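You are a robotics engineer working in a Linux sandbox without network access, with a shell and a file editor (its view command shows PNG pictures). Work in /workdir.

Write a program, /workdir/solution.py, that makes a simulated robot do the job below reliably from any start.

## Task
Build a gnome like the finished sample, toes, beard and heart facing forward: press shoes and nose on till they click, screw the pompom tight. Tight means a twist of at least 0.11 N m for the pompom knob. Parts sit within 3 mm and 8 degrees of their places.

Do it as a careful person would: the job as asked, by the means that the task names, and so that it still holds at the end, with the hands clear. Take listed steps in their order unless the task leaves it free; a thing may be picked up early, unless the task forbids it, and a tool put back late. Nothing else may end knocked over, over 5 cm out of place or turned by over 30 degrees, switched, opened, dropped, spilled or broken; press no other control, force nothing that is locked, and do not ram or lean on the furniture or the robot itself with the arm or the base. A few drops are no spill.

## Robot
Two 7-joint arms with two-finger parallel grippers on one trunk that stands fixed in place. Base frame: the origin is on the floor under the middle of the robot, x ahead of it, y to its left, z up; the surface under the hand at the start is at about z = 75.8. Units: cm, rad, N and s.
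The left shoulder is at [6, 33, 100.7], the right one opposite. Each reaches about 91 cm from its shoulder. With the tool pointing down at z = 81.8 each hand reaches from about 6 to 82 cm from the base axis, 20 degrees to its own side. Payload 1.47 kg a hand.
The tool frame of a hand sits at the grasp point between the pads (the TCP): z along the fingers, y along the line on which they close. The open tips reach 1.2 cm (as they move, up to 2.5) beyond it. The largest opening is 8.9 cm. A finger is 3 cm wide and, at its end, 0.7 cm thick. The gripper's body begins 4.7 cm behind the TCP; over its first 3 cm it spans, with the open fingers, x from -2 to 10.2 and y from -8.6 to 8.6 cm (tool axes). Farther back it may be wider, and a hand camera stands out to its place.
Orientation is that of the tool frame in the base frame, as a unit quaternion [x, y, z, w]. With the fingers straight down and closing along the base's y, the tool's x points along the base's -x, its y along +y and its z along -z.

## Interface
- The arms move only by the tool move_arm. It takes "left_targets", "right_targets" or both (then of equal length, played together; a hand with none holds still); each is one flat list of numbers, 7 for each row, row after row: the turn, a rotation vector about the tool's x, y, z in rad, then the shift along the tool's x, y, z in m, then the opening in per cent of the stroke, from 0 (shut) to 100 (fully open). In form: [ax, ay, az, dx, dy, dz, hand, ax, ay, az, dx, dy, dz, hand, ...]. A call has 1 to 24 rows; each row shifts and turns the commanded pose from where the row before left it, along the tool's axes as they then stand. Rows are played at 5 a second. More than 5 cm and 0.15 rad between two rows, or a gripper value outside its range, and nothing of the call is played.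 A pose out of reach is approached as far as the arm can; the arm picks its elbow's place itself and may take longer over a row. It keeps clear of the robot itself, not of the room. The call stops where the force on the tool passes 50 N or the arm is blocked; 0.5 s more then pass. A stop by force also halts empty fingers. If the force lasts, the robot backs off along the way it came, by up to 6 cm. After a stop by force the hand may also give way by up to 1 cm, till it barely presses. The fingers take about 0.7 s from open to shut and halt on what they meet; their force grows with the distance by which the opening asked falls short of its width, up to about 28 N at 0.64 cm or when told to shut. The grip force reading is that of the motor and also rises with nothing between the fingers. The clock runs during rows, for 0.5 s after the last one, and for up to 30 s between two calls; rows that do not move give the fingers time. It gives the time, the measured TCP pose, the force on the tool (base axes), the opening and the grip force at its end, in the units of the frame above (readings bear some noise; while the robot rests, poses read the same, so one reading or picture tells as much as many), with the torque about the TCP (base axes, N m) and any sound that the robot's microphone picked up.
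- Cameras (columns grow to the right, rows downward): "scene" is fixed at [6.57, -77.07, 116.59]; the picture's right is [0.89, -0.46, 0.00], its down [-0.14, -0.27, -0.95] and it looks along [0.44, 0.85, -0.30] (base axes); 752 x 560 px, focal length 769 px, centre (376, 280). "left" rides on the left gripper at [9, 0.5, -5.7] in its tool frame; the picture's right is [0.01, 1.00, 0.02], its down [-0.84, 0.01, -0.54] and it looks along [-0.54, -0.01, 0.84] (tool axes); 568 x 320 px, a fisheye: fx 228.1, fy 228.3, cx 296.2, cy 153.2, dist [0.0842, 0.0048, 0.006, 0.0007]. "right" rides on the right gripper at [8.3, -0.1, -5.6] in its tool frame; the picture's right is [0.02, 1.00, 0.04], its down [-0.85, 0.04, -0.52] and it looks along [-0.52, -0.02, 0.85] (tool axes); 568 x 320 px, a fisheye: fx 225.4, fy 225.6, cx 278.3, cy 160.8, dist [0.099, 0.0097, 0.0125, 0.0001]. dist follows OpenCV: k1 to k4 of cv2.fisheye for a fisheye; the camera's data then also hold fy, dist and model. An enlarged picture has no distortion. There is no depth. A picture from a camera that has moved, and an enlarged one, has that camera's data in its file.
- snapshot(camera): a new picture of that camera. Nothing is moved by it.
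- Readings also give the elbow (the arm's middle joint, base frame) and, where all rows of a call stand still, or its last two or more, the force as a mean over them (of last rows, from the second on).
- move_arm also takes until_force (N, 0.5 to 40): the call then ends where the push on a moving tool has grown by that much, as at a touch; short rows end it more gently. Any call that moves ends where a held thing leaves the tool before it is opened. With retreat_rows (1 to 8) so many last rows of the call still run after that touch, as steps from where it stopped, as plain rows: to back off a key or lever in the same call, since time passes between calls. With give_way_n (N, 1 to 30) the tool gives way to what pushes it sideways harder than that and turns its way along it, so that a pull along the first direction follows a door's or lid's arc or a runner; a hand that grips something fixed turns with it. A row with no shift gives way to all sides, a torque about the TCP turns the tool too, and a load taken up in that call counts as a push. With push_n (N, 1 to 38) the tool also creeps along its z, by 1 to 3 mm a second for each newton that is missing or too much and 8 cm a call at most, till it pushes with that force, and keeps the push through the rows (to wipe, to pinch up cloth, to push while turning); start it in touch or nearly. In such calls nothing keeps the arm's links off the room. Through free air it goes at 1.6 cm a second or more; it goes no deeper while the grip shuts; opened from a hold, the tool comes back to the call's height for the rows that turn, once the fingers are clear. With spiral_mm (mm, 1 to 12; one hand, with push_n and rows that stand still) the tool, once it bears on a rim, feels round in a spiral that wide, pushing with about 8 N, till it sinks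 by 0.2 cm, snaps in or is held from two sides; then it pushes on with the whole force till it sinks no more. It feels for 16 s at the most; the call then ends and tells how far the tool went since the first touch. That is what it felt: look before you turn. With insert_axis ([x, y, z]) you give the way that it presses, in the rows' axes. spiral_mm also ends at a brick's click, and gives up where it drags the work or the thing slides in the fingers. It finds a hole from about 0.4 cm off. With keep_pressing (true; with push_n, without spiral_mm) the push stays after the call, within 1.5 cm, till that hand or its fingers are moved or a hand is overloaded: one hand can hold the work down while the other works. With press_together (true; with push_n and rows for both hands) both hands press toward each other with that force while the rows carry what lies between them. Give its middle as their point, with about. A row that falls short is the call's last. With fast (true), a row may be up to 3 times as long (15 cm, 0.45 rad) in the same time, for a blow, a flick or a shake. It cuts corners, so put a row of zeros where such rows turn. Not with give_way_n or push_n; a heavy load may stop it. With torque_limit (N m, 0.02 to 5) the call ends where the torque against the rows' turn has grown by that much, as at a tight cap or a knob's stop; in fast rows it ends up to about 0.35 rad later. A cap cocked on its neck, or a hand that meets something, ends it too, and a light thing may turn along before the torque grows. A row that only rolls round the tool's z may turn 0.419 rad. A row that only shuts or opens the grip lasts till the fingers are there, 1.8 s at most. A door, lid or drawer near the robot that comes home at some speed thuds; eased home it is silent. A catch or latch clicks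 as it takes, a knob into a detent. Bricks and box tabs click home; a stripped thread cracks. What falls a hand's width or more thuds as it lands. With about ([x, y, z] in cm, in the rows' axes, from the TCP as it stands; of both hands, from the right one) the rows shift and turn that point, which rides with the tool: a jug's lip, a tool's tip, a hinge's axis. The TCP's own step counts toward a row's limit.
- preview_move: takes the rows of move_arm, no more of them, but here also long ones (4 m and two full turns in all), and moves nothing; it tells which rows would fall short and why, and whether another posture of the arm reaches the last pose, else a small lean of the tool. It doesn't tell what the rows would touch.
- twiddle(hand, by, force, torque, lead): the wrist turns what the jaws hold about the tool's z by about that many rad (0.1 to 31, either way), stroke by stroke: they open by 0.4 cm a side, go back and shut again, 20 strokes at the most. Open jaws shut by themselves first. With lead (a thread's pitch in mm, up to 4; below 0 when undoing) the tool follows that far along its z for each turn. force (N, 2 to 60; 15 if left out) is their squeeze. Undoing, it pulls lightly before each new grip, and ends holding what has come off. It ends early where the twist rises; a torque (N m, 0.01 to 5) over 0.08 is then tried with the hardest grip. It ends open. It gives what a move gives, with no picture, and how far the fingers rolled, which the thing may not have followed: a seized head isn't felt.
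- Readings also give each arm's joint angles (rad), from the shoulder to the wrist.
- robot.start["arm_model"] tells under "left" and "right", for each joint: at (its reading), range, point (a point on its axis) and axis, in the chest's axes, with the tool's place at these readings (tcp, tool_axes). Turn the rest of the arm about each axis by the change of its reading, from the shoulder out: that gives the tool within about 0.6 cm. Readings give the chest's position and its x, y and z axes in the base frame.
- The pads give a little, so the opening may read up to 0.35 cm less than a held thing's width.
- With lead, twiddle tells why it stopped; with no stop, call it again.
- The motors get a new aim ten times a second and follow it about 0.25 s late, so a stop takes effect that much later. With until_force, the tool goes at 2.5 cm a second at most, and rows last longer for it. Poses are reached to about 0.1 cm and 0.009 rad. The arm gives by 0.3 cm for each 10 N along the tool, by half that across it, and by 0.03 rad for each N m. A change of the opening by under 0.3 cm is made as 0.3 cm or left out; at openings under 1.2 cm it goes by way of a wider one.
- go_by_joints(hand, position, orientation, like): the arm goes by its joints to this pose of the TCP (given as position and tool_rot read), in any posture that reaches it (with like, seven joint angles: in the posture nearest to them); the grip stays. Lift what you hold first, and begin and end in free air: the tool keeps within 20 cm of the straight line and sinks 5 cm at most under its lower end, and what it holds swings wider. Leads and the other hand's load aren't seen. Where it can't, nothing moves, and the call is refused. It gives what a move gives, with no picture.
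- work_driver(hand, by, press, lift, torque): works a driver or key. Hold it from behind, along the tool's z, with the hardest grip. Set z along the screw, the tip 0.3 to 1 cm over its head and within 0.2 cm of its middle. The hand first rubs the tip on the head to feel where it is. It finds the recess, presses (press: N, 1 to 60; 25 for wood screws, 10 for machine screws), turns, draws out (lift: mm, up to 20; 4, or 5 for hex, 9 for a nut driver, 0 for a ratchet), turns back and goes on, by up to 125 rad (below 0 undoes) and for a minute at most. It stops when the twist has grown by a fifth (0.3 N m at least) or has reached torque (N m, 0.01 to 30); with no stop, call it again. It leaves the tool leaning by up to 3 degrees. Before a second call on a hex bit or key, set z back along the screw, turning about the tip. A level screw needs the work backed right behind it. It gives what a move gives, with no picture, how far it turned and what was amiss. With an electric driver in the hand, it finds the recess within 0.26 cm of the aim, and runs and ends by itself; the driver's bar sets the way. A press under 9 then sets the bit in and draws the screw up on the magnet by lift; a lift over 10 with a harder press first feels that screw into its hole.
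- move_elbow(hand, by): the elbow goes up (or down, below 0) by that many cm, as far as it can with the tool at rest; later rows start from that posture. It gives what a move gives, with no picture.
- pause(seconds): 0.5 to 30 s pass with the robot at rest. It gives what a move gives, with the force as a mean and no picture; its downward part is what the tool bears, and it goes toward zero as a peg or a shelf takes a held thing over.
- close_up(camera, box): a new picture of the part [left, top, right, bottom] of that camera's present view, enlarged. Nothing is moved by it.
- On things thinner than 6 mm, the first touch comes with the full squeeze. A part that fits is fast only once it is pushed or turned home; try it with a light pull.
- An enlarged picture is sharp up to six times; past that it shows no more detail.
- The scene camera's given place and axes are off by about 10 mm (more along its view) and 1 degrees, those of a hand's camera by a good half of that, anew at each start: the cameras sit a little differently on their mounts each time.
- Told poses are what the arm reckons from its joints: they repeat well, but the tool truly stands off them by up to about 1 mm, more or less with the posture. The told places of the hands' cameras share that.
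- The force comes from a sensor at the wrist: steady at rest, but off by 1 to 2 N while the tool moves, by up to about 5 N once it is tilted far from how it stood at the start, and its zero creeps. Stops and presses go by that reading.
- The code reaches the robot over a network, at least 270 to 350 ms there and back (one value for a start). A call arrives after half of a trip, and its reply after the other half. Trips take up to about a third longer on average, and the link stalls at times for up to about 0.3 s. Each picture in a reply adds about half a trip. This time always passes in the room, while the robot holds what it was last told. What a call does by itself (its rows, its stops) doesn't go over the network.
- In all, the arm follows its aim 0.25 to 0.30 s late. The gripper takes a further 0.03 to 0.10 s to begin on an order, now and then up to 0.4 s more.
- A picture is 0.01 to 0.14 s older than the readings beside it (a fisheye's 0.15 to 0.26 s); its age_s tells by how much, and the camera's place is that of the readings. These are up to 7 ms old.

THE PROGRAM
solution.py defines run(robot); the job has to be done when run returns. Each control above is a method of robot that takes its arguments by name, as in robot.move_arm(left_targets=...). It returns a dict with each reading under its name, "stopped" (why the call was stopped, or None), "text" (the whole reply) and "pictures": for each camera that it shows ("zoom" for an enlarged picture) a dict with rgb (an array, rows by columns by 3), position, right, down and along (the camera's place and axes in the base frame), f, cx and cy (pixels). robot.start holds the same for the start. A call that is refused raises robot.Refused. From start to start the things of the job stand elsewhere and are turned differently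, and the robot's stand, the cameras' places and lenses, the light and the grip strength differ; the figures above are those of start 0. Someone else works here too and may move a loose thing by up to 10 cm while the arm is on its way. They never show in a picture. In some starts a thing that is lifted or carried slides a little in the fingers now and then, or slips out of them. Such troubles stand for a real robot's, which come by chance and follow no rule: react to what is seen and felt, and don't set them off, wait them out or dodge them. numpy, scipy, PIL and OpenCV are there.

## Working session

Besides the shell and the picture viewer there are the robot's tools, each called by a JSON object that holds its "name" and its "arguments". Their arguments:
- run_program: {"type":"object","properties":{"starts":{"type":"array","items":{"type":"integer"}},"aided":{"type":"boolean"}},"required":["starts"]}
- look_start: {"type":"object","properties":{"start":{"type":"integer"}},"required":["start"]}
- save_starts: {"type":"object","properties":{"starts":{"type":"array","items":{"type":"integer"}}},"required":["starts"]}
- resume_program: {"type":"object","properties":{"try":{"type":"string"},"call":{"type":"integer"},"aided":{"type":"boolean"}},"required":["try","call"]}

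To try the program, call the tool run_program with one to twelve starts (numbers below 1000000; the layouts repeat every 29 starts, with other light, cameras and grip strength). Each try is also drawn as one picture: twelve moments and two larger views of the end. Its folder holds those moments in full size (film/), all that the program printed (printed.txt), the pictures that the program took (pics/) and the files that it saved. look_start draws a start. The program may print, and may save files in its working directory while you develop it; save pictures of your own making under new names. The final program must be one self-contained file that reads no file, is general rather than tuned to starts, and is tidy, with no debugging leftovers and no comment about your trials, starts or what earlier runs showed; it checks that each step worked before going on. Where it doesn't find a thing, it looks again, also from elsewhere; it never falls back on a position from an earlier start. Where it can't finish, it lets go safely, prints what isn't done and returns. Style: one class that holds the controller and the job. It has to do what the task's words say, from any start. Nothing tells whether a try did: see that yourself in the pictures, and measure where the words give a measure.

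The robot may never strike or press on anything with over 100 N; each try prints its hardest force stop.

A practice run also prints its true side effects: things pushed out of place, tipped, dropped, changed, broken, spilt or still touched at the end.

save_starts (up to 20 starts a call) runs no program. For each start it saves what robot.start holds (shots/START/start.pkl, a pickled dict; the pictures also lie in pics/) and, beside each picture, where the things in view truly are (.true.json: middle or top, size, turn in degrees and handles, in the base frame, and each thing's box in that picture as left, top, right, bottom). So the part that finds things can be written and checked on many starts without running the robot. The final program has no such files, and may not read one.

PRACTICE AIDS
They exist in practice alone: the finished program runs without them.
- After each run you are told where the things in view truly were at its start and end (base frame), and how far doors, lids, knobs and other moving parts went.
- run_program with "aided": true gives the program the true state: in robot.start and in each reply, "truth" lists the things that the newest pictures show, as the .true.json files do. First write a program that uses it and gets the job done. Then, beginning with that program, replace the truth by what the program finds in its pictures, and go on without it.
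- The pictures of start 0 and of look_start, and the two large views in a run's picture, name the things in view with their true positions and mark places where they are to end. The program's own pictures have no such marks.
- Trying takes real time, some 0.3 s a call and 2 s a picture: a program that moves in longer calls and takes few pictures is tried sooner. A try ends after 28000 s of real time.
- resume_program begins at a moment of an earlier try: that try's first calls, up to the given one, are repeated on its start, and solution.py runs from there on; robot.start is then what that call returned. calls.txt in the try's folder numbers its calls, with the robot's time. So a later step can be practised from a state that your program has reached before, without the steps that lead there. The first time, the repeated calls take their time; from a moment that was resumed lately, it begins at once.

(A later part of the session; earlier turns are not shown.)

```bash
cd /workdir/dev; cat core.py vis.py
```

```text
"""Builds the gnome: finds the parts with the hand cameras, fits them one by one and checks each."""
from collections import Counter, namedtuple
from functools import lru_cache
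from itertools import chain, product

import cv2
import numpy as np
from scipy import ndimage
from scipy.sparse import coo_matrix
from scipy.sparse.csgraph import connected_components
from scipy.spatial import ConvexHull, cKDTree
from scipy.spatial.transform import Rotation

HANDS = ("left", "right")
OTHER = {"left": "right", "right": "left"}
UP = np.array([0.0, 0.0, 1.0])
rad = np.radians

def unit(v):
    v = np.asarray(v, float)
    return v / np.maximum(np.linalg.norm(v, axis=-1, keepdims=True), 1e-12)

def turn(vector):
    return Rotation.from_rotvec(vector).as_matrix()

def turn_of(matrix):
    return Rotation.from_matrix(matrix).as_rotvec()

def frame(position=(0, 0, 0), rotation=np.eye(3)):
    pose = np.eye(4)
    pose[:3, :3], pose[:3, 3] = rotation, position
    return pose

def shifted(pose, shift):
    return frame(shift) @ pose

def carry(pose, points):
    return np.asarray(points, float) @ pose[:3, :3].T + pose[:3, 3]

inverse = np.linalg.inv

def yawed(degrees):
    return turn([0, 0, rad(degrees)])

def yaw_of(pose):
    return np.degrees(np.arctan2(pose[1, 0], pose[0, 0]))

def pointing(heading, tilt=0.0, roll=0.0):
    return yawed(heading) @ turn([rad(roll), 0, 0]) @ turn([0, -rad(tilt), 0]) @ np.diag([-1.0, 1.0, -1.0])

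def cross(a, b):
    return a[..., [1, 2, 0]] * b[..., [2, 0, 1]] - a[..., [2, 0, 1]] * b[..., [1, 2, 0]]

Arm = namedtuple("Arm", "at low high points axes tool side")

def read_arm(start, hand):
    model, chest = start["arm_model"][hand], np.array(start["chest position"])
    limits = np.array(model["range"])
    axes = Rotation.from_matrix(np.array(model["tool_axes"]).T).as_matrix()
    return Arm(np.array(model["at"]), limits[:, 0], limits[:, 1], model["point"] + chest, unit(model["axis"]),
               frame(model["tcp"] + chest, axes), 1 if hand == "left" else -1)

def forward(arm, joints):
    joints = np.atleast_2d(joints)
    count = len(joints)
    rotation, shift = np.tile(np.eye(3), (count, 1, 1)), np.zeros((count, 3))
    points, axes = np.empty((count, 7, 3)), np.empty((count, 7, 3))
    for j in range(7):
        points[:, j], axes[:, j] = rotation @ arm.points[j] + shift, rotation @ arm.axes[j]
        skew, angle = np.cross(np.eye(3), arm.axes[j]), (joints[:, j] - arm.at[j])[:, None, None]
        rotation = rotation @ (np.eye(3) + np.sin(angle) * skew + (1 - np.cos(angle)) * (skew @ skew))
        shift = points[:, j] - rotation @ arm.points[j]
    tool = np.tile(np.eye(4), (count, 1, 1))
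    tool[:, :3, :3], tool[:, :3, 3] = rotation @ arm.tool[:3, :3], rotation @ arm.tool[:3, 3] + shift
    return tool, points, axes

def solve_joints(arm, goals, joints, steps=30, relax=0.0):
    joints = np.array(joints, float)
    for step in range(steps + 1):
        tool, points, axes = forward(arm, joints)
        error = np.hstack([(goals[:, :3, 3] - tool[:, :3, 3]) / 30,
                           turn_of(goals[:, :3, :3] @ tool[:, :3, :3].transpose(0, 2, 1))])
        miss = np.linalg.norm(error, axis=1)
        if step == steps:
            return joints, miss < 0.002
        jacobian = np.concatenate([cross(axes, tool[:, None, :3, 3] - points) / 30, axes], 2).transpose(0, 2, 1)
        drift = np.zeros_like(joints)
        if step < steps - 6:
            drift = relax * (np.maximum(arm.low + 0.5 - joints, 0) - np.maximum(joints - arm.high + 0.5, 0))
            drift[:, 2] -= 0.5 * relax * joints[:, 2]
            drift[:, 4] -= 0.1 * relax * joints[:, 4]
        gram = jacobian @ jacobian.transpose(0, 2, 1) + (0.0005 + 0.05 * miss)[:, None, None] * np.eye(6)
        wanted = error[..., None] - jacobian @ drift[..., None]
        change = drift + (jacobian.transpose(0, 2, 1) @ np.linalg.solve(gram, wanted))[..., 0]
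        change /= np.maximum(np.abs(change).max(1, keepdims=True) / 0.5, 1)
        joints = np.clip(joints + change, arm.low + 0.02, arm.high - 0.02)

def comfort(arm, joints):
    """How far a posture is from joint limits and from the stretched arm, in rad."""
    return np.minimum(np.minimum(joints - arm.low, arm.high - joints).min(-1), joints[..., 3] - 0.4)

def posture_for(arm, goals):
    """Elbow-up joint angles for each tool pose, and whether they reach it."""
    wrist = goals[:, :3, 3] - 24.7 * goals[:, :3, 2] - arm.points[0]
    joints = np.tile([0.0, 0.0, 0.0, 1.7, 0.0, 1.2, 0.0], (len(goals), 1))
    joints[:, 0] = -arm.side * np.arctan2(wrist[:, 1], wrist[:, 0])
    twist = forward(arm, joints)[0][:, :3, :3].transpose(0, 2, 1) @ goals[:, :3, :3]
    joints[:, 6] = -arm.side * np.arctan2(twist[:, 1, 0] - twist[:, 0, 1], twist[:, 0, 0] + twist[:, 1, 1])
    endless = arm._replace(low=np.r_[arm.low[:6], -99], high=np.r_[arm.high[:6], 99])
    joints = solve_joints(endless, goals, joints, 14, 0.5)[0]
    joints[:, 6] = (joints[:, 6] + np.pi) % (2 * np.pi) - np.pi
    return solve_joints(arm, goals, joints, 22, 0.6)

def fingertip(opening):
    """How far the fingertips reach beyond the TCP at this opening."""
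    return np.sqrt(5.5 ** 2 - (opening / 2 - 0.894) ** 2) - 3.0

def hand_boxes(opening):
    """The hand as rounded boxes in the tool frame: centre, half sizes, radius."""
    tip, y = fingertip(opening), opening / 2
    boxes = [(0, 0, -7, 1.4, 4.4, 1.5, 0.8), (0, 0, -10.5, 1.9, 4.2, 1.5, 1), (0, 0, -14, 1.7, 3, 1.5, 2),
             (-4.4, 0, -10, 1.25, 1.4, 2, 0), (9.2, 0, -8.2, 0.2, 0.4, 0.2, 1.6), (6, 0, -10.7, 2, 0.3, 1, 0.5)]
    for side in (-1, 1):
        boxes += [(0, side * (y + 0.33), tip - 1.9, 1.5, 0.33, 1.9, 0), (0, side * (y + 0.9), tip - 2.9, 0.85, 0.4, 2, 0),
                  (0, side * (y + 1), tip - 5.2, 0.7, 0.2, 0.6, 0.7), (0, side * (4.2 + 0.62 * y), -5.4 - 0.4 * y, 0.1, 0.8, 0.8, 0.8)]
    return np.array(boxes)

def arm_balls(tool, points, axes, side):
    """The arm's links as balls (x, y, z, radius), the wrist's first."""
    flange = [tool[:, :3, 3] - back * tool[:, :3, 2] for back in (17.5, 21, 24.7, 27)]
    centres = flange + [(flange[2] + points[:, 5]) / 2] + [points[:, 5] + side * k * axes[:, 4] for k in range(0, 31, 5)]
    centres += [points[:, 3], (points[:, 3] + points[:, 1]) / 2, points[:, 1], points[:, 1] - 11 * UP, points[:, 1] - 22 * UP]
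    radii = [4.6, 4.3, 4.3, 4.3, 5.5] + [6] * 7 + [8] * 5
    return np.concatenate([np.stack(centres, 1), np.tile(radii, (len(tool), 1))[..., None]], 2)

def ball_gap(first, second):
    """The least gap between each set of balls in `first` and the balls in `second`."""
    gap = np.linalg.norm(first[:, :, None, :3] - second[..., None, :, :3], axis=-1)
    return (gap - first[:, :, None, 3] - second[..., None, :, 3]).min((1, 2), initial=99)

View = namedtuple("View", "rgb pose f centre covers", defaults=[()])

def project(view, points):
    local = (np.asarray(points, float) - view.pose[:3, 3]) @ view.pose[:3, :3]
    return local[..., :2] / np.maximum(local[..., 2:], 1e-3) * view.f + view.centre

def rays(view, pixels):
    flat = (np.asarray(pixels, float) - view.centre) / view.f
    return unit(np.concatenate([flat, np.ones(flat.shape[:-1] + (1,))], -1) @ view.pose[:3, :3].T)

def told_pose(picture):
    axes = np.array([picture["right"], picture["down"], picture["along"]]).T
    return frame(picture["position"], Rotation.from_matrix(axes).as_matrix())

def nudge(values):
    return frame(values[3:6], turn(values[:3]))

def meet(origins, directions, track, count):
    """The point nearest to each bundle of rays."""
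    across = np.eye(3) - directions[:, :, None] * directions[:, None, :]
    lhs, rhs = np.tile(1e-9 * np.eye(3), (count, 1, 1)), np.zeros((count, 3, 1))
    np.add.at(lhs, track, across)
    np.add.at(rhs, track, across @ origins[..., None])
    return np.linalg.solve(lhs, rhs)[..., 0]

def feature_tracks(views, table):
    sift = cv2.SIFT_create(1200, contrastThreshold=0.02, enable_precise_upscale=True)
    found = []
    for view in views:
        keys, codes = sift.detectAndCompute(cv2.cvtColor(view.rgb, cv2.COLOR_RGB2GRAY), None)
        found.append((np.array([k.pt for k in keys]).reshape(-1, 2), codes))
    first = np.cumsum([0] + [len(pixels) for pixels, _ in found])
    owner = np.repeat(np.arange(len(views)), np.diff(first))
    pixels = np.vstack([pixels for pixels, _ in found])
    sight = np.vstack([rays(view, pixels) for view, (pixels, _) in zip(views, found)])
    origin = np.array([view.pose[:3, 3] for view in views])[owner]
    reach = (table - origin[:, 2]) / np.minimum(sight[:, 2], -1e-3)
    ground = origin + reach[:, None] * sight
    links = []
    for i in range(len(views)):
        for j in range(i):
            if min(len(found[i][0]), len(found[j][0])) < 2:
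                continue
            pairs = cv2.BFMatcher().knnMatch(found[i][1], found[j][1], k=2)
            links += [(first[i] + a.queryIdx, first[j] + a.trainIdx) for a, b in pairs if a.distance < 0.75 * b.distance]
    links = np.array(links).reshape(-1, 2)
    links = links[(np.linalg.norm(ground[links[:, 0]] - ground[links[:, 1]], axis=1) < 4) & (reach[links].max(1) < 90)]
    graph = coo_matrix((np.ones(len(links)), links.T), shape=(len(owner),) * 2)
    label = connected_components(graph, directed=False)[1]
    size = np.bincount(label)
    distinct = np.bincount(np.unique(label * len(views) + owner) // len(views))
    keep = ((size >= 2) & (size == distinct))[label]
    return owner[keep], pixels[keep], np.unique(label[keep], return_inverse=True)[1]

def calibrate(views, table):
    owner, pixels, track = feature_tracks(views, table)
    count = track.max() + 1
    focal, centre = np.array([v.f for v in views])[owner], np.array([v.centre for v in views])[owner]
    local = unit(np.c_[(pixels - centre) / focal[:, None], np.ones(len(owner))])
    spread = np.r_[[0.01] * 3, 0.4, 0.4, 1.0, np.tile([0.0007] * 3 + [0.04] * 3, len(views))]
    def misses(x):
        change = (x * spread).reshape(-1, 6)
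        poses = np.array([v.pose @ nudge(change[0]) @ nudge(c) for v, c in zip(views, change[1:])])[owner]
        sight = (poses[:, :3, :3] @ local[..., None])[..., 0]
        points = meet(poses[:, :3, 3], sight, track, count)
        return (unit(points[track] - poses[:, :3, 3]) - sight) * focal[:, None], points
    x = np.zeros(len(spread))
    for scale in (8, 4, 2, 1, 0.6, 0.5, 0.5):
        miss = misses(x)[0]
        worst = np.zeros(count)
        np.maximum.at(worst, track, np.linalg.norm(miss, axis=1))
        weight = (1 / (1 + (worst / scale) ** 2) / max(scale, 0.5))[track, None]
        slope = np.array([((misses(x + 1e-3 * e)[0] - miss) * weight).ravel() / 1e-3 for e in np.eye(len(x))])
        x -= np.linalg.solve(slope @ slope.T + np.eye(len(x)), slope @ (miss * weight).ravel() + x)
    return nudge(x[:6] * spread[:6]), misses(x)[1][worst < 1]

Piece = namedtuple("Piece", "points planes centre radius")

def convex(*clouds):
    points = np.vstack(clouds)
    centre = (points.min(0) + points.max(0)) / 2
    return Piece(points, np.unique(ConvexHull(points).equations.round(4), axis=0), centre, np.linalg.norm(points - centre, axis=1).max())

def moved(piece, pose):
    return Piece(carry(pose, piece.points), piece.planes @ inverse(pose), carry(pose, piece.centre), piece.radius)

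def lathe(*profile, at=np.eye(4), sides=36):
    """Points on a solid turned about z; the profile lists (radius, height)."""
    rings = np.vstack([np.linspace(a, b, 2 + int(np.hypot(*np.subtract(b, a)) / 0.8))[:-1] for a, b in zip(profile, profile[1:])] + [profile[-1]])
    angles = np.linspace(0, 2 * np.pi, sides, endpoint=False)
    return carry(at, np.stack(np.broadcast_arrays(rings[:, :1] * np.cos(angles), rings[:, :1] * np.sin(angles), rings[:, 1:]), -1).reshape(-1, 3))

def turned(*profile, **options):
    return convex(lathe(*profile, **options))

def disc(radius, height, **options):
    return turned((radius, height - 0.005), (radius, height + 0.005), **options)

def bead(radius, middle):
    angles = np.linspace(np.arccos(middle / radius), np.pi - 0.05, 14)
    return turned(*zip(radius * np.sin(angles), middle - radius * np.cos(angles)))

def block(centre, half):
    return convex(np.array(list(np.ndindex(2, 2, 2))) * 2 * np.asarray(half) - half + centre)

def strand(degrees):
    length = 4.35 - 2.75 * abs(degrees) / 60
    rings = [(2.85, 0.35, 0.2), (3.35, -0.6, 0.42), (3.4, -0.55 * length, 0.4), (3.25, -length, 0.08)]
    return convex(*[lathe((size, z), at=frame(rotation=yawed(degrees)) @ frame((out, 0, 0)), sides=8) for out, z, size in rings])

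def lobe(side):
    edge = [(0, 8.25), (1.15, 9.5), (1.62, 10), (1.92, 10.5), (2, 10.9), (1.85, 11.4), (1.5, 11.75), (1.05, 11.87), (0.5, 11.7), (0.2, 11.4), (-0.1, 10.85), (-0.1, 8.5)]
    return convex([(x, side * y, z) for x in (-0.6, 0.6) for y, z in edge])

ALONG_X = turn([0, np.pi / 2, 0])
PEGS = {"shoe1": frame((4.6, 2.0, 2.2)), "shoe2": frame((4.6, -2.0, 2.2))}
SOCKET = frame((1.02, 5.6, 0))
TOE = frame((1.49, 0, 0))
SHAPES = {
    "base": [turned((0.395, 2.2), (0.395, 20.2)), turned((0.37, 20.2), (0.39, 21.25), (0.3, 21.4)), disc(0.31, 2.2, at=SOCKET),
             *[turned((0.3, 0), (0.3, 0.72), (0.18, 0.9), at=peg) for peg in PEGS.values()]],
    "shoe": [turned((1.16, 0), (1.25, 0.2), (1.25, 1.1), (1.09, 1.6), (0.69, 1.95), (0.02, 2.1)),
             turned((0.9, 0), (1.04, 0.19), (1.05, 0.8), (0.8, 1.3), at=TOE), disc(0.8, 1.3, at=TOE), disc(0.32, 0)],
    "nose": [bead(1.095, 0.9), disc(0.32, 0)],
    "pompom": [bead(1.495, 1.3), disc(0.43, 0)],
    "body": [turned((2.4, 0), (2.7, 0.5), (2.8, 2), (2.8, 4.5), (2.68, 5.95), (2.35, 6.6)), disc(2.35, 6.6), disc(0.46, 6.6), disc(2.4, 0), disc(0.46, 0)],
    "hat": [turned((2.8, 0), (2.9, 0.1), (2.9, 1.45)), turned((2.88, 1.45), (0.95, 8.6), (0.8, 8.8)), disc(0.8, 8.8), disc(0.46, 8.8)],
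    "beard": [turned((2.6, 0), (2.8, 0.2), (2.8, 2.4), (2.6, 2.6)), disc(0.46, 2.6), disc(0.46, 0),
              turned((0.3, 3.1), (0.3, 3.72), (0.18, 3.9), at=frame((0, 0, 1.4), ALONG_X)),
              turned((0.63, 2.7), (0.63, 3.1), at=frame((0, 0, 1.4), ALONG_X)), *map(strand, range(-60, 61, 12))],
    "heart": [turned((0.2, 0), (0.3, 0.15), (0.3, 8.5)), lobe(-1), lobe(1)],
    "stand": [turned((0.95, -6.8), (0.95, -0.05)), turned((0.35, 0), (0.35, 1.4))],
}
SEATS = {**PEGS, "body": frame((0, 0, 2.2)), "nose": frame((3.1, 0, 1.4), ALONG_X), "beard": frame((0, 0, 8.8)),
         "heart": SOCKET @ frame((0, 0, 0.65)), "hat": frame((0, 0, 11.4)), "pompom": frame((0, 0, 20.2))}
ENTRIES = {"shoe": 0.9, "nose": 0.9, "heart": 1.55, **{name: 21.4 - SEATS[name][2, 3] for name in ("body", "beard", "hat", "pompom")}}
SYMMETRY = {"base": 1, "sample": 1, "shoe": 1, "beard": 1, "heart": 2, "body": 24, "hat": 24, "nose": 24, "pompom": 24}
SHAPES["sample"] = [moved(piece, SEATS[name]) for name in ("hat", "pompom", "heart") for piece in SHAPES[name]]

def outline(view, points, spacing):
    """Points along the silhouette of a convex cloud, and their outward normals."""
    eye = view.pose[:3, 3]
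    points = points[(points - eye) @ view.pose[:3, 2] > 3]
    if len(points) < 4:
        return np.zeros((0, 3)), np.zeros((0, 3))
    corners = points[cv2.convexHull(project(view, points).astype(np.float32), returnPoints=False)[:, 0]]
    edges = np.roll(corners, -1, 0) - corners
    normals = cross(edges, unit(corners - eye))
    gone = np.r_[0, np.cumsum(np.linalg.norm(normals, axis=1))]
    place = np.interp(np.arange(spacing / 2, gone[-1], spacing), gone, np.arange(len(gone)))
    edge = place.astype(int)
    return corners[edge] + (place - edge)[:, None] * edges[edge], unit(normals[edge])

def hidden(eye, points, pieces, slack=0.3):
    """Whether any of the pieces stands between the eye and each point, or holds the point."""
    sight, covered = points - eye, np.zeros(len(points), bool)
    distance = np.linalg.norm(sight, axis=1)
    for piece in pieces:
        offset = piece.centre - eye
        near = ~covered & (offset @ offset - (sight @ offset / distance) ** 2 < piece.radius ** 2)
        if near.any():
            rate, room = sight[near] @ piece.planes[:, :3].T, -(piece.planes[:, :3] @ eye + piece.planes[:, 3])
            share = room / np.where(np.abs(rate) < 1e-9, 1e-9, rate)
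            enter, leave = np.where(rate < 0, share, 0).max(1), np.where(rate >= 0, share, np.inf).min(1)
            covered[near] = (enter < leave) & (enter < 1 - slack / distance[near]) | ((rate - room).max(1) < -0.03)
    return covered

def inside(view, pixels, border=3):
    return ((pixels > border) & (pixels < np.array(view.rgb.shape[1::-1]) - 1 - border)).all(-1)

def seen_outline(view, pieces, spacing=0.08):
    """The visible outline of the pieces: points and normals."""
    eye, found = view.pose[:3, 3], []
    for piece in pieces:
        points, normals = outline(view, piece.points, spacing)
        keep = inside(view, project(view, points))
        for margin in (-0.06, 0.06):
            keep[keep] = ~hidden(eye, (points + margin * normals)[keep], [other for other in pieces if other is not piece] + list(view.covers))
        found.append(np.hstack([points, normals])[keep])
    return np.hsplit(np.vstack(found), 2)

def sample(image, pixels):
    pixels = pixels.astype(np.float32)
    return cv2.remap(image, pixels[..., 0], pixels[..., 1], cv2.INTER_LINEAR, borderMode=cv2.BORDER_REPLICATE)

def edge_strength(view, points, normals, reach):
    """How strong an edge runs along the outline at each of 41 steps across it, from -reach to reach."""
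    if not len(points):
        return np.zeros((0, 41))
    along = cross(normals, unit(points - view.pose[:3, 3]))
    lines = points[:, None] + np.linspace(-1.05, 1.05, 43)[:, None] * reach * normals[:, None]
    image = cv2.GaussianBlur(view.rgb.astype(np.float32), (0, 0), 0.8)
    colours = np.array([sample(image, project(view, lines + side * along[:, None])) for side in (-0.03, 0, 0.03)])
    across = np.linalg.norm((colours[:, :, 2:] - colours[:, :, :-2]).mean(0), axis=2)
    askew = np.linalg.norm(colours[2, :, 1:-1] - colours[0, :, 1:-1], axis=2) * min(reach / 0.6, 1)
    pixels = view.f * reach / 10 / np.linalg.norm(points - view.pose[:3, 3], axis=1, keepdims=True)
    return np.sqrt(np.maximum(across ** 2 - 5 * askew ** 2, 0)) / np.minimum(pixels / 0.6, 1)

Fit = namedtuple("Fit", "pose swell support length")

def fit_pose(shape, pose, views, spread, about=None, swell=0.0, debug=None):
    """Fits a part's outline to the edges in the views.

    `spread` is the prior uncertainty of the turn (3) and shift (3) in the frame `about`, and of the outline's swell."""
    about = pose if about is None else about
    spread, x, chance = np.array(spread, float), np.zeros(7), np.random.default_rng(0)
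    def placed(x):
        return about @ nudge(x * spread) @ inverse(about) @ pose
    reach = np.clip(2.5 * max(spread[3:6].max(), 2 * spread[:3].max()), 0.3, 2.0)
    for reach in [*np.geomspace(reach, 0.25, 3), 0.2, 0.2, 0.2]:
        slopes, strengths, keep = [], [], []
        for view in views:
            points, normals = seen_outline(view, [moved(piece, placed(x)) for piece in shape])
            points = points + (swell + x[6] * spread[6]) * normals
            strengths.append(edge_strength(view, points, normals, reach))
            lever, push = points - carry(about, (x * spread)[3:6]), normals @ about[:3, :3]
            slopes.append(np.c_[cross(lever @ about[:3, :3], push), push, np.ones(len(points))] * spread)
            keep.append((points, normals))
        if sum(map(len, slopes)) < 10:
            return Fit(pose, swell, 0.0, 0.0)
        slope, strength = np.vstack(slopes), np.vstack(strengths)
        rows, steps = np.arange(len(slope)), np.linspace(-reach, reach, 41)
        if reach > 0.21:
            merit = strength / (strength + 15)
            merit = cv2.GaussianBlur(merit - merit.mean(1, keepdims=True), (5, 1), 1.0)
            middle, scatter = np.zeros(7), np.linalg.inv(np.eye(7) + slope.T @ slope / len(slope) / (reach / 3) ** 2)
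            for _ in range(5):
                tries = np.vstack([middle, chance.multivariate_normal(middle, scatter, 300)])
                columns = np.clip(np.rint(20 + tries @ slope.T * 20 / reach), 0, 40).astype(int)
                best = tries[np.argsort(0.3 * ((x + tries) ** 2).sum(1) - merit[rows, columns].sum(1))[:20]]
                middle, scatter = best[:8].mean(0), np.cov(best.T) + 0.1 * scatter
            x = x + middle
            continue
        peaks = np.pad((strength[:, 1:-1] >= strength[:, :-2]) & (strength[:, 1:-1] > strength[:, 2:]), ((0, 0), (1, 1)))
        peak = np.clip((peaks * strength / (strength + 15) * np.exp(-0.5 * (steps / 0.08) ** 2)).argmax(1), 1, 39)
        before, top, after = (strength[rows, peak + k] for k in (-1, 0, 1))
        offset = steps[peak] + reach / 20 * np.clip(0.5 * (after - before) / np.maximum(2 * top - before - after, 1e-6), -0.5, 0.5)
        change = np.zeros(7)
        for _ in range(4):
            miss = offset - slope @ change
            weight = 150 * top ** 2 / (top ** 2 + 5 ** 2) / (1 + (miss / 0.04) ** 2) ** 2
            change = np.linalg.solve(slope.T * weight @ slope + np.eye(7), slope.T @ (weight * offset) - x)
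        x = x + change
    good = (np.abs(miss) < 0.06) & (top > 4)
    if debug is not None: debug.update(keep=keep, miss=miss, top=top, good=good, x=x, sd=np.sqrt(np.diag(np.linalg.inv(slope.T * weight @ slope + np.eye(7))))*spread)
    return Fit(placed(x), swell + x[6] * spread[6], good.mean(), 0.08 * len(good))

def hand_blockers(tool, opening):
    """The hand as pieces that may hide something: six of its body, then those of its fingers."""
    return [moved(block(box[:3], box[3:6] + box[6] + 0.08), tool) for box in hand_boxes(opening)]

def ball_blocker(ball):
    return turned(*ball[3] * np.array([(0.4, -0.9), (0.9, -0.4), (0.9, 0.4), (0.4, 0.9)]), at=frame(ball[:3]), sides=8)
```

```bash
cd /workdir/dev; cat geo.py det.py
```

```text
FULL = 8.88
TABLE = 75.8
MAT = 0.3
NOWHERE = np.eye(4)
ROUGH_HAND = np.array([(0, 0, -1, 3.5), (0, 4, -6, 4.5), (0, -4, -6, 4.5), (0, 0, -12, 6), (9, 0, -8, 2.5), (0, 3.5, -1, 3), (0, -3.5, -1, 3)])

def box_balls(box):
    """Balls (x, y, z, radius) that fill a rounded box."""
    radius = box[6] + min(box[3:6].min(), 0.5)
    spans = [np.linspace(-half, half, 1 + int(np.ceil(2 * half / max(1.2 * radius, 0.6) - 1e-6))) for half in box[3:6] + box[6] - radius]
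    centres = np.stack(np.meshgrid(*spans), -1).reshape(-1, 3) + box[:3]
    return np.c_[centres, np.full(len(centres), radius)]

@lru_cache
def hand_balls(opening):
    """The hand as balls in the tool frame: its body, and its fingers."""
    filled = [box_balls(box) for box in hand_boxes(opening)]
    return np.vstack([filled[k] for k in (0, 1, 2, 3, 4, 5, 9, 13)]), np.vstack([filled[k] for k in (6, 7, 8, 10, 11, 12)])

def place_balls(tools, balls):
    centres = balls[:, :3] @ tools[:, :3, :3].transpose(0, 2, 1) + tools[:, None, :3, 3]
    return np.concatenate([centres, np.broadcast_to(balls[:, 3:], centres.shape[:2] + (1,))], 2)

def room(balls, tree, floor=-np.inf):
    """The least gap from each set of balls to the tree's points and to the floor."""
    gap = np.minimum(tree.query(balls[..., :3], distance_upper_bound=11)[0], balls[..., 2] - floor)
    return (gap - balls[..., 3]).min(-1, initial=9)

def thinned(points, spacing):
    return points[np.unique(np.floor(points / spacing), axis=0, return_index=True)[1]]

def skin(pieces):
    """Points all over the surface of the pieces."""
    triangles = np.vstack([piece.points[ConvexHull(piece.points).simplices] for piece in pieces])
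    shares = np.array([(a, b, 8 - a - b) for a in range(9) for b in range(9 - a)]) / 8
    return thinned((shares @ triangles).reshape(-1, 3), 0.4)

SLICE = turned((7.1, 0), (7.1, 2.15))
BULK = {"heart": [block((0, 0, 9.9), np.array((0.7, 0.25, 1.3)))], "base": [SLICE], "sample": [SLICE, turned((6.5, 2.2), (4, 11.5))]}
SKINS = {name: skin(shape + BULK.get(name, [])) for name, shape in SHAPES.items()}

MIDDLES = {name: (points.min(0) + points.max(0)) / 2 for name, points in SKINS.items()}

def lying_poses(name, balance, headings):
    """The poses in which the part, balanced at that point, can come to rest after tipping toward these headings."""
    planes = ConvexHull(np.vstack([piece.points for piece in SHAPES[name]]) - balance).equations
    downs = np.array([pointing(heading, tilt)[:, 2] for tilt in (0, 180, *range(45, 180, 15)) for heading in headings])
    for _ in range(3):
        faces = planes[(downs @ (planes[:, :3] / -planes[:, 3:]).T).argmax(1)]
        downs = faces[:, :3]
    poses = []
    for *down, depth in faces:
        if all(pose[2, :3] @ down > -0.98 for pose in poses):
            rotation = turn([0, np.arccos(np.clip(-down[2], -1, 1)), 0]) @ turn([0, 0, -np.arctan2(down[1], down[0])])
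            poses.append(frame(-depth * UP - rotation @ balance, rotation))
    return poses

LYING = {"shoe": lying_poses("shoe", (0.5, 0, 0.85), (90, 270)), "beard": lying_poses("beard", (0.6, 0, 0.8), range(0, 360, 30)),
         "nose": lying_poses("nose", (0, 0, 0.9), [0]), "pompom": lying_poses("pompom", (0, 0, 1.3), [0]),
         "body": lying_poses("body", (0, 0, 3.3), [0]), "hat": lying_poses("hat", (0, 0, 3.1), [0]), "heart": [frame((0, 0, 0.6), ALONG_X)]}

Grasp = namedtuple("Grasp", "tool width cost")

def pinch(width, height, lowest, heading, tilt, cost=0.0, ahead=0.0, at=np.eye(4)):
    """A grasp across a part's z axis at that height, with the fingertips no lower than `lowest`."""
    sin, cos = abs(np.sin(rad(tilt))), np.cos(rad(tilt))
    depth = (height - lowest - (1.5 - ahead * np.sign(tilt)) * sin + 0.45 * (sin + cos - 1)) / cos
    rotation = pointing(heading, tilt)
    return Grasp(at @ frame(height * UP - rotation @ [ahead, 0, fingertip(width) - depth], rotation), width, cost)

def stick_grasp(tilt):
    """The corners of the fingers on the heart's stick, so that it can be stood up."""
    rotation = pointing(180, tilt)
    corner = rotation @ [-1.05, 0, fingertip(0.6) - 0.45]
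    return Grasp(frame([0, 0, 6.6] - corner, rotation), 0.6, abs(tilt - 45) / 60)

def rolling_grasps(width, centre, depth, headings):
    """Grasps from all round closing lines through that point, which lies that deep between the pads."""
    return [Grasp(frame(centre, pointing(heading, tilt)) @ frame((ahead, 0, depth - fingertip(width))), width, abs(ahead) / 3)
            for heading, tilt, ahead in product(headings, range(0, 360, 12), (-0.9, 0, 0.9))]

GRASPS = {
    "shoe": [pinch(2.5, 1.1, 0.3, 180, tilt, abs(tilt - 5) / 40, 0.005 * tilt - 0.1) for tilt in (0, 7, 14, 21)]
            + [pinch(2.5, 1.1, 0.3, 0, tilt, 0.5 + abs(tilt) / 40, 0.1) for tilt in (0, -7, -14)],
    "nose": [pinch(2.2, 0.9, 0.3, 0, tilt, abs(tilt) / 40, 0.03 * tilt) for tilt in (0, 12, -12, 24, -24)],
    "pompom": [pinch(3.0, 1.3, 0.4, 0, 0)],
    "body": [pinch(5.6, 3.9, 2.3, 0, tilt, abs(tilt - 42) / 50, -0.3) for tilt in (38, 42, 46, 50)],
    "hat": [pinch(4.2, 4.8, 4.2, 0, tilt, abs(tilt) / 20) for tilt in (0, 10, -10)],
    "beard": [pinch(5.6, 1.7, 0.6, back + off, tilt, abs(tilt - 42) / 50 + abs(off) / 100, -0.3)
              for back in (0, 180) for off in (0, 15, -15, 30, -30) for tilt in (38, 42, 46)],
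    "heart": [stick_grasp(tilt) for tilt in (45, 35, 55)],
}
NOSE_GRASPS = [pinch(5.6, 1.5, 0.55, heading, tilt, abs(tilt) / 50) for heading in (0, 180) for tilt in (0, 12, -12, 24, -24)]
ROD_GRASPS = [pinch(0.8, 18.5, 17.5, heading, tilt, abs(tilt) / 50, 0.02 * tilt) for heading in range(0, 360, 30) for tilt in (15, -15, 35, -35)]
SQUEEZING_GRASPS = [pinch(7.9, 1.4, 0.4, heading, tilt, abs(tilt) / 50, at=frame((1.2, 0, 0))) for heading in (90, 270) for tilt in (0, 12, -12, 24, -24)]
SHIFTING_GRASPS = {
    "shoe": [pinch(2.5, 1.1, 0.3, heading, tilt, abs(tilt) / 50, 0.02 * tilt) for heading, tilt in ((0, 14), (0, 28), (180, -14), (180, -28))]
            + [pinch(3.8, 1.1, 0.35, heading, tilt, 0.8 + abs(tilt) / 50, 0.03 * tilt, frame((0.65, 0, 0)))
               for heading in (90, 270) for tilt in (0, 12, -12, 24, -24)],
    "pompom": [pinch(3.0, 1.3, 0.4, 0, tilt, abs(tilt) / 50, 0.025 * tilt) for tilt in (15, -15, 30, -30)],
    "hat": [pinch(4.2, 4.8, 3.9, 0, tilt, abs(tilt) / 20, 0.025 * tilt) for tilt in (25, -25)],
    "body": [pinch(5.6, 4.9, 3.6, 0, tilt, abs(tilt) / 50) for tilt in (0, 20, -20)],
    "beard": NOSE_GRASPS,
    "heart": [pinch(0.6, 0.6, 0.25, heading, 0, 0.3, at=frame((0.6, 0, along), ALONG_X.T)) for heading in (0, 180) for along in (6.5, 4.5)],
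}
ROLLING_GRASPS = {
    "shoe": rolling_grasps(3.8, (0.65, 0, 0.7), 0.5, (90, 270)),
    "nose": rolling_grasps(2.2, (0, 0, 0.9), 0.5, [0]),
    "pompom": rolling_grasps(3.0, (0, 0, 1.3), 0.6, [0]),
    "body": rolling_grasps(5.6, (0, 0, 3.3), 1.2, [0]),
    "hat": rolling_grasps(5.8, (0, 0, 1.1), 0.8, [0]),
    "beard": rolling_grasps(5.6, (0, 0, 1.6), 0.8, [back + off for back in (0, 180) for off in (0, 20, -20, 40, -40)]),
}
STEADYING_GRASPS = [pinch(0.0, 2.8, 2.8, heading, tilt, abs(abs(tilt) - 30) / 50, 1.2 * np.sign(tilt), frame((5.4, 0, 0)))
                    for heading in range(0, 360, 45) for tilt in (30, -30, -45) if tilt * np.cos(rad(heading)) < 1]

def kind(name):
    return name.rstrip("12")

def alike(name, pose):
    """The poses in which the part looks the same."""
    count = SYMMETRY[kind(name)]
    return np.array([pose @ frame(rotation=yawed(360 * k / count)) for k in range(count)])

def penalty(margin, enough):
    return np.where(margin > 0, np.maximum(1 - margin / enough, 0) ** 2, np.inf)

def raised(height, axis=UP):
    """The way along the axis by that much."""
    return lambda tools: shifted(tools, height * axis)

def backed(length, rise=0):
    """The way back along the fingers, and up."""
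    return lambda tools: shifted(tools, rise * UP) @ frame((0, 0, -length))

CELL = 0.4
GRID = np.stack(np.meshgrid(np.arange(15, 100, CELL), np.arange(-62, 70, CELL), indexing="ij"), -1)
Look = namedtuple("Look", "mark merit patches")
LOOKS = {
    "base": Look((0, 0, 2.2), 0.17, [(6.5, 7.3, 9.5, 0.95, 0.03, -0.17)]),
    "sample": Look((0, 0, 2.2), 0.14, [(6.5, 7.3, 9.5, 0.7, 0.1, -0.1)]),
    "hat": Look((0, 0, 2.0), 0.25, [(2.5, 3.2, 4.4, 0.8, 0.48, 0.15)]),
    "body": Look((0, 0, 5.5), 0.22, [(2.6, 3.1, 4.4, 0.7, 0.0, 0.0)]),
    "beard": Look((0, 0, 2.6), 0.13, [(0.2, 0.9, 2.5, -1.0, 0.1, -0.1), (2.6, 3.1, 4.4, 0.5, -0.08, 0.06)]),
    "heart": Look((0, 0, 10.4), 0.3, [(1.3, 2.1, 3.0, 0.9, 1.05, 0.25)]),
    "pompom": Look((0, 0, 1.3), 0.3, [(1.3, 1.7, 2.7, 0.95, -0.03, -0.02)]),
    "nose": Look((0, 0, 0.9), 0.35, [(0.9, 1.3, 2.3, 0.95, 0.08, -0.15)]),
    "shoe": Look((0.6, 0, 1.0), 0.2, [(1.2, 1.9, 2.9, 0.4, 0.32, -0.22)]),
}
RESTS = {"beard": [frame((0, 0, 6.8))], "heart": LYING["heart"]}

def paint(image, view, pieces, value, border):
    for piece in pieces:
        ahead = piece.points[(piece.points - view.pose[:3, 3]) @ view.pose[:3, 2] > 1]
        if len(ahead):
            hull = cv2.convexHull(np.rint(np.clip(project(view, ahead), -9999, 9999)).astype(np.int32))
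            cv2.fillConvexPoly(image, hull, value)
            cv2.polylines(image, [hull], True, value, border)
    return image

def tones(view):
    """Brightness, redness and blueness on a log scale; NaN where the view is covered."""
    red, green, blue = cv2.split(np.log(cv2.GaussianBlur(view.rgb.astype(np.float32), (0, 0), 1.5) + 8))
    return paint(cv2.merge([np.maximum(red, 4), red - green, blue - green]), view, view.covers, [np.nan] * 3, 5)

def layer(views, images, height, grid=GRID):
    """What each image shows at the grid's points at that height; NaN where it does not see them."""
    points = np.dstack([grid, np.full(grid.shape[:2], height)])
    return np.array([cv2.remap(image, np.clip(project(view, points), -9, 9999).astype(np.float32), None, cv2.INTER_NEAREST, borderValue=[np.nan] * 3)
                     for view, image in zip(views, images)])

def blobs(views, patches, height):
    """The places where the views agree on such patches at that height, with their scores, the likeliest first."""
    stack = layer(views, map(tones, views), height)
    count = np.isfinite(stack).sum(0)
    seen = (count >= 2).astype(np.float32)
    agreed = np.nan_to_num(np.take_along_axis(np.sort(stack, 0), np.maximum(count - 1, 0)[None] // 2, 0)[0])
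    score = seen[..., 0] * np.minimum(count[..., 0] / 4, 1) ** 0.3
    for inner, gap, outer, *contrast in patches:
        reach = int(outer / CELL)
        distance = CELL * np.hypot(*np.mgrid[-reach:reach + 1, -reach:reach + 1])
        means, scatter = [], 0
        for kernel, weight in (distance <= inner, 0.5), ((distance >= gap) & (distance <= outer), 2):
            share, first, second = (cv2.filter2D(seen * agreed ** power, -1, kernel / kernel.sum()) for power in range(3))
            means.append(first / np.maximum(share, 0.01))
            scatter = scatter + weight * np.abs(second / np.maximum(share, 0.01) - means[-1] ** 2) @ [1, 3, 3] + (1 - share[..., 0]) ** 3
        found, wanted = (means[0] - means[1]) * [1, 2, 2], np.array(contrast) * [1, 2, 2]
        match = found @ wanted / (wanted @ wanted)
        stray = ((found - match[..., None] * wanted) ** 2).sum(-1)
        score = score * (np.tanh(np.maximum(match, 0)) / np.sqrt(1 + 6 * (scatter + stray) / (wanted @ wanted))) ** (1 / len(patches))
    peaks = (score == ndimage.maximum_filter(score, 2 * reach + 1)) & (score > 0.18)
    return sorted(zip(score[peaks], np.c_[GRID[peaks], np.full(peaks.sum(), height)]), key=lambda peak: -peak[0])

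def evidence(views, shape, pose, reach=0.3):
    """How much of the outline lies on edges where the pose is best shifted over the table within that reach; and that pose."""
    shifts = np.array([(x, y, 0) for x, y in product(np.linspace(-0.7, 0.7, 15) * reach, repeat=2)])
    pieces, scores = [moved(piece, pose) for piece in shape], np.zeros(len(shifts))
    for view in views:
        points, normals = seen_outline(view, pieces, 0.12)
        strength = ndimage.maximum_filter1d(edge_strength(view, points, normals, reach), 1 + 2 * round(3 / reach))
        columns = np.rint(20 + shifts @ normals.T * 20 / reach).astype(int)
        scores += (strength / (strength + 20) - 0.3)[np.arange(len(points)), columns].sum(1)
    return scores.max(), shifted(pose, shifts[scores.argmax()])

def likeliest(views, shape, poses, reach=0.3):
    return [pose for _, pose in sorted((evidence(views, shape, pose, reach) for pose in poses), key=lambda entry: -entry[0])]

def facing(views, point):
    """The views that show the point, the closest first."""
    seeing = [view for view in views if inside(view, project(view, point), 30) and not hidden(view.pose[:3, 3], point[None], view.covers)[0]]
    return sorted(seeing, key=lambda view: np.linalg.norm(view.pose[:3, 3] - point) / view.f)

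def recognise(views, name, shape, rest, point):
    """The fit of the part in that resting pose with its mark at the point, turned as suits the views best."""
    views = facing(views, point)[:5]
    pose = shifted(rest, point - carry(rest, LOOKS[kind(name)].mark))
    if len(views) < 2:
        return Fit(pose, 0, 0, 0)
    turning = SYMMETRY[kind(name)] < 3 or abs(rest[2, 2]) < 0.99
    if turning:
        pose = likeliest(views[:4], shape, [frame(point, yawed(yaw)) @ shifted(pose, -point) for yaw in range(0, 360, 6)])[0]
    return fit_pose(shape, pose, views, [0.001, 0.001, 0.1 if turning else 0.001, 0.35, 0.35, 0.1, 0.01], frame(point))

def recognise_lying(views, name, shape, point):
    """The best fit of a part near the point among all the ways in which it can lie."""
    poses, middle = [], MIDDLES[name]
    for rest in LYING[name]:
        step = 360 if SYMMETRY[name] > 2 and abs(rest[2, 2]) > 0.999 else 5 if name == "heart" else 12
        poses += [frame(point, yawed(yaw)) @ shifted(rest, -carry(rest, middle) * [1, 1, 0]) for yaw in range(0, 360, step)]
    rough = likeliest(views, shape, poses, 3.0)[0]
    poses = likeliest(views, shape, [shifted(pose, (carry(rough, middle) - point) * [1, 1, 0]) for pose in poses], 0.9)
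    plain = [pose for pose in poses if abs(pose[2, 2]) > 0.999]
    fits = [fit_pose(shape, pose, views, [0.1] * 3 + [0.2] * 3 + [0.01], frame(carry(pose, middle))) for pose in poses[:8]]
    fits += [fit_pose(shape, pose, views, [0.01, 0.01, 0.1] + [0.2] * 3 + [0.01], frame(carry(pose, middle))) for pose in plain[:2]]
    return max(fits, key=lambda fit: fit.length * (fit.support - 0.6 + 0.01 * (fit.pose[2, 2] > 0.999)))

def carve(views, known, table, bench):
    """Points in the low things that lie about besides the known pieces: what most views show warmer or brighter than the bench."""
    grid, heights, masks = GRID[::2, ::2], table + np.arange(1, 5.6, 0.75), []
    for view in views:
        image = tones(view)
        bare = layer([view], [image], table, bench[None])[0, 0]
        bare = bare[np.isfinite(bare[:, 0])]
        bright, red, blue = cv2.split(image - np.median(bare, 0) if len(bare) > 10 else image * np.nan)
        mask = ((red - blue > 0.2) | (red > 0.25) | (bright > 0.6) & (blue < 0.13)) & (image[..., 0] > 4.1)
        masks.append(paint(np.where(np.isnan(bright), bright, mask), view, known, 0.4, 9))
    stack = np.array([layer(views, masks, height, grid) for height in heights])
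    count = np.isfinite(stack).sum(1)
    level, *cell = np.nonzero(np.minimum.accumulate((count >= 2) & (np.nansum(stack, 1) > 0.7 * count)))
    return np.c_[grid[tuple(cell)], heights[level]]

def mat_edge(view, table):
    """How far ahead the blue cutting mat begins; the parts lie in front of it."""
    bright, red, blue = np.moveaxis(layer([view], [tones(view)], table)[0], -1, 0)
    lane = np.isfinite(bright) & (np.abs(GRID[..., 1] - view.pose[1, 3]) < 12)
    bluish = lane & (bright > 4) & (blue > np.nanpercentile(blue, 30) + 0.12)
    rows = ndimage.uniform_filter1d(bluish.sum(1) / np.maximum(lane.sum(1), 1), 9) > 0.3
    return GRID[rows, 0, 0].min(initial=85)
```

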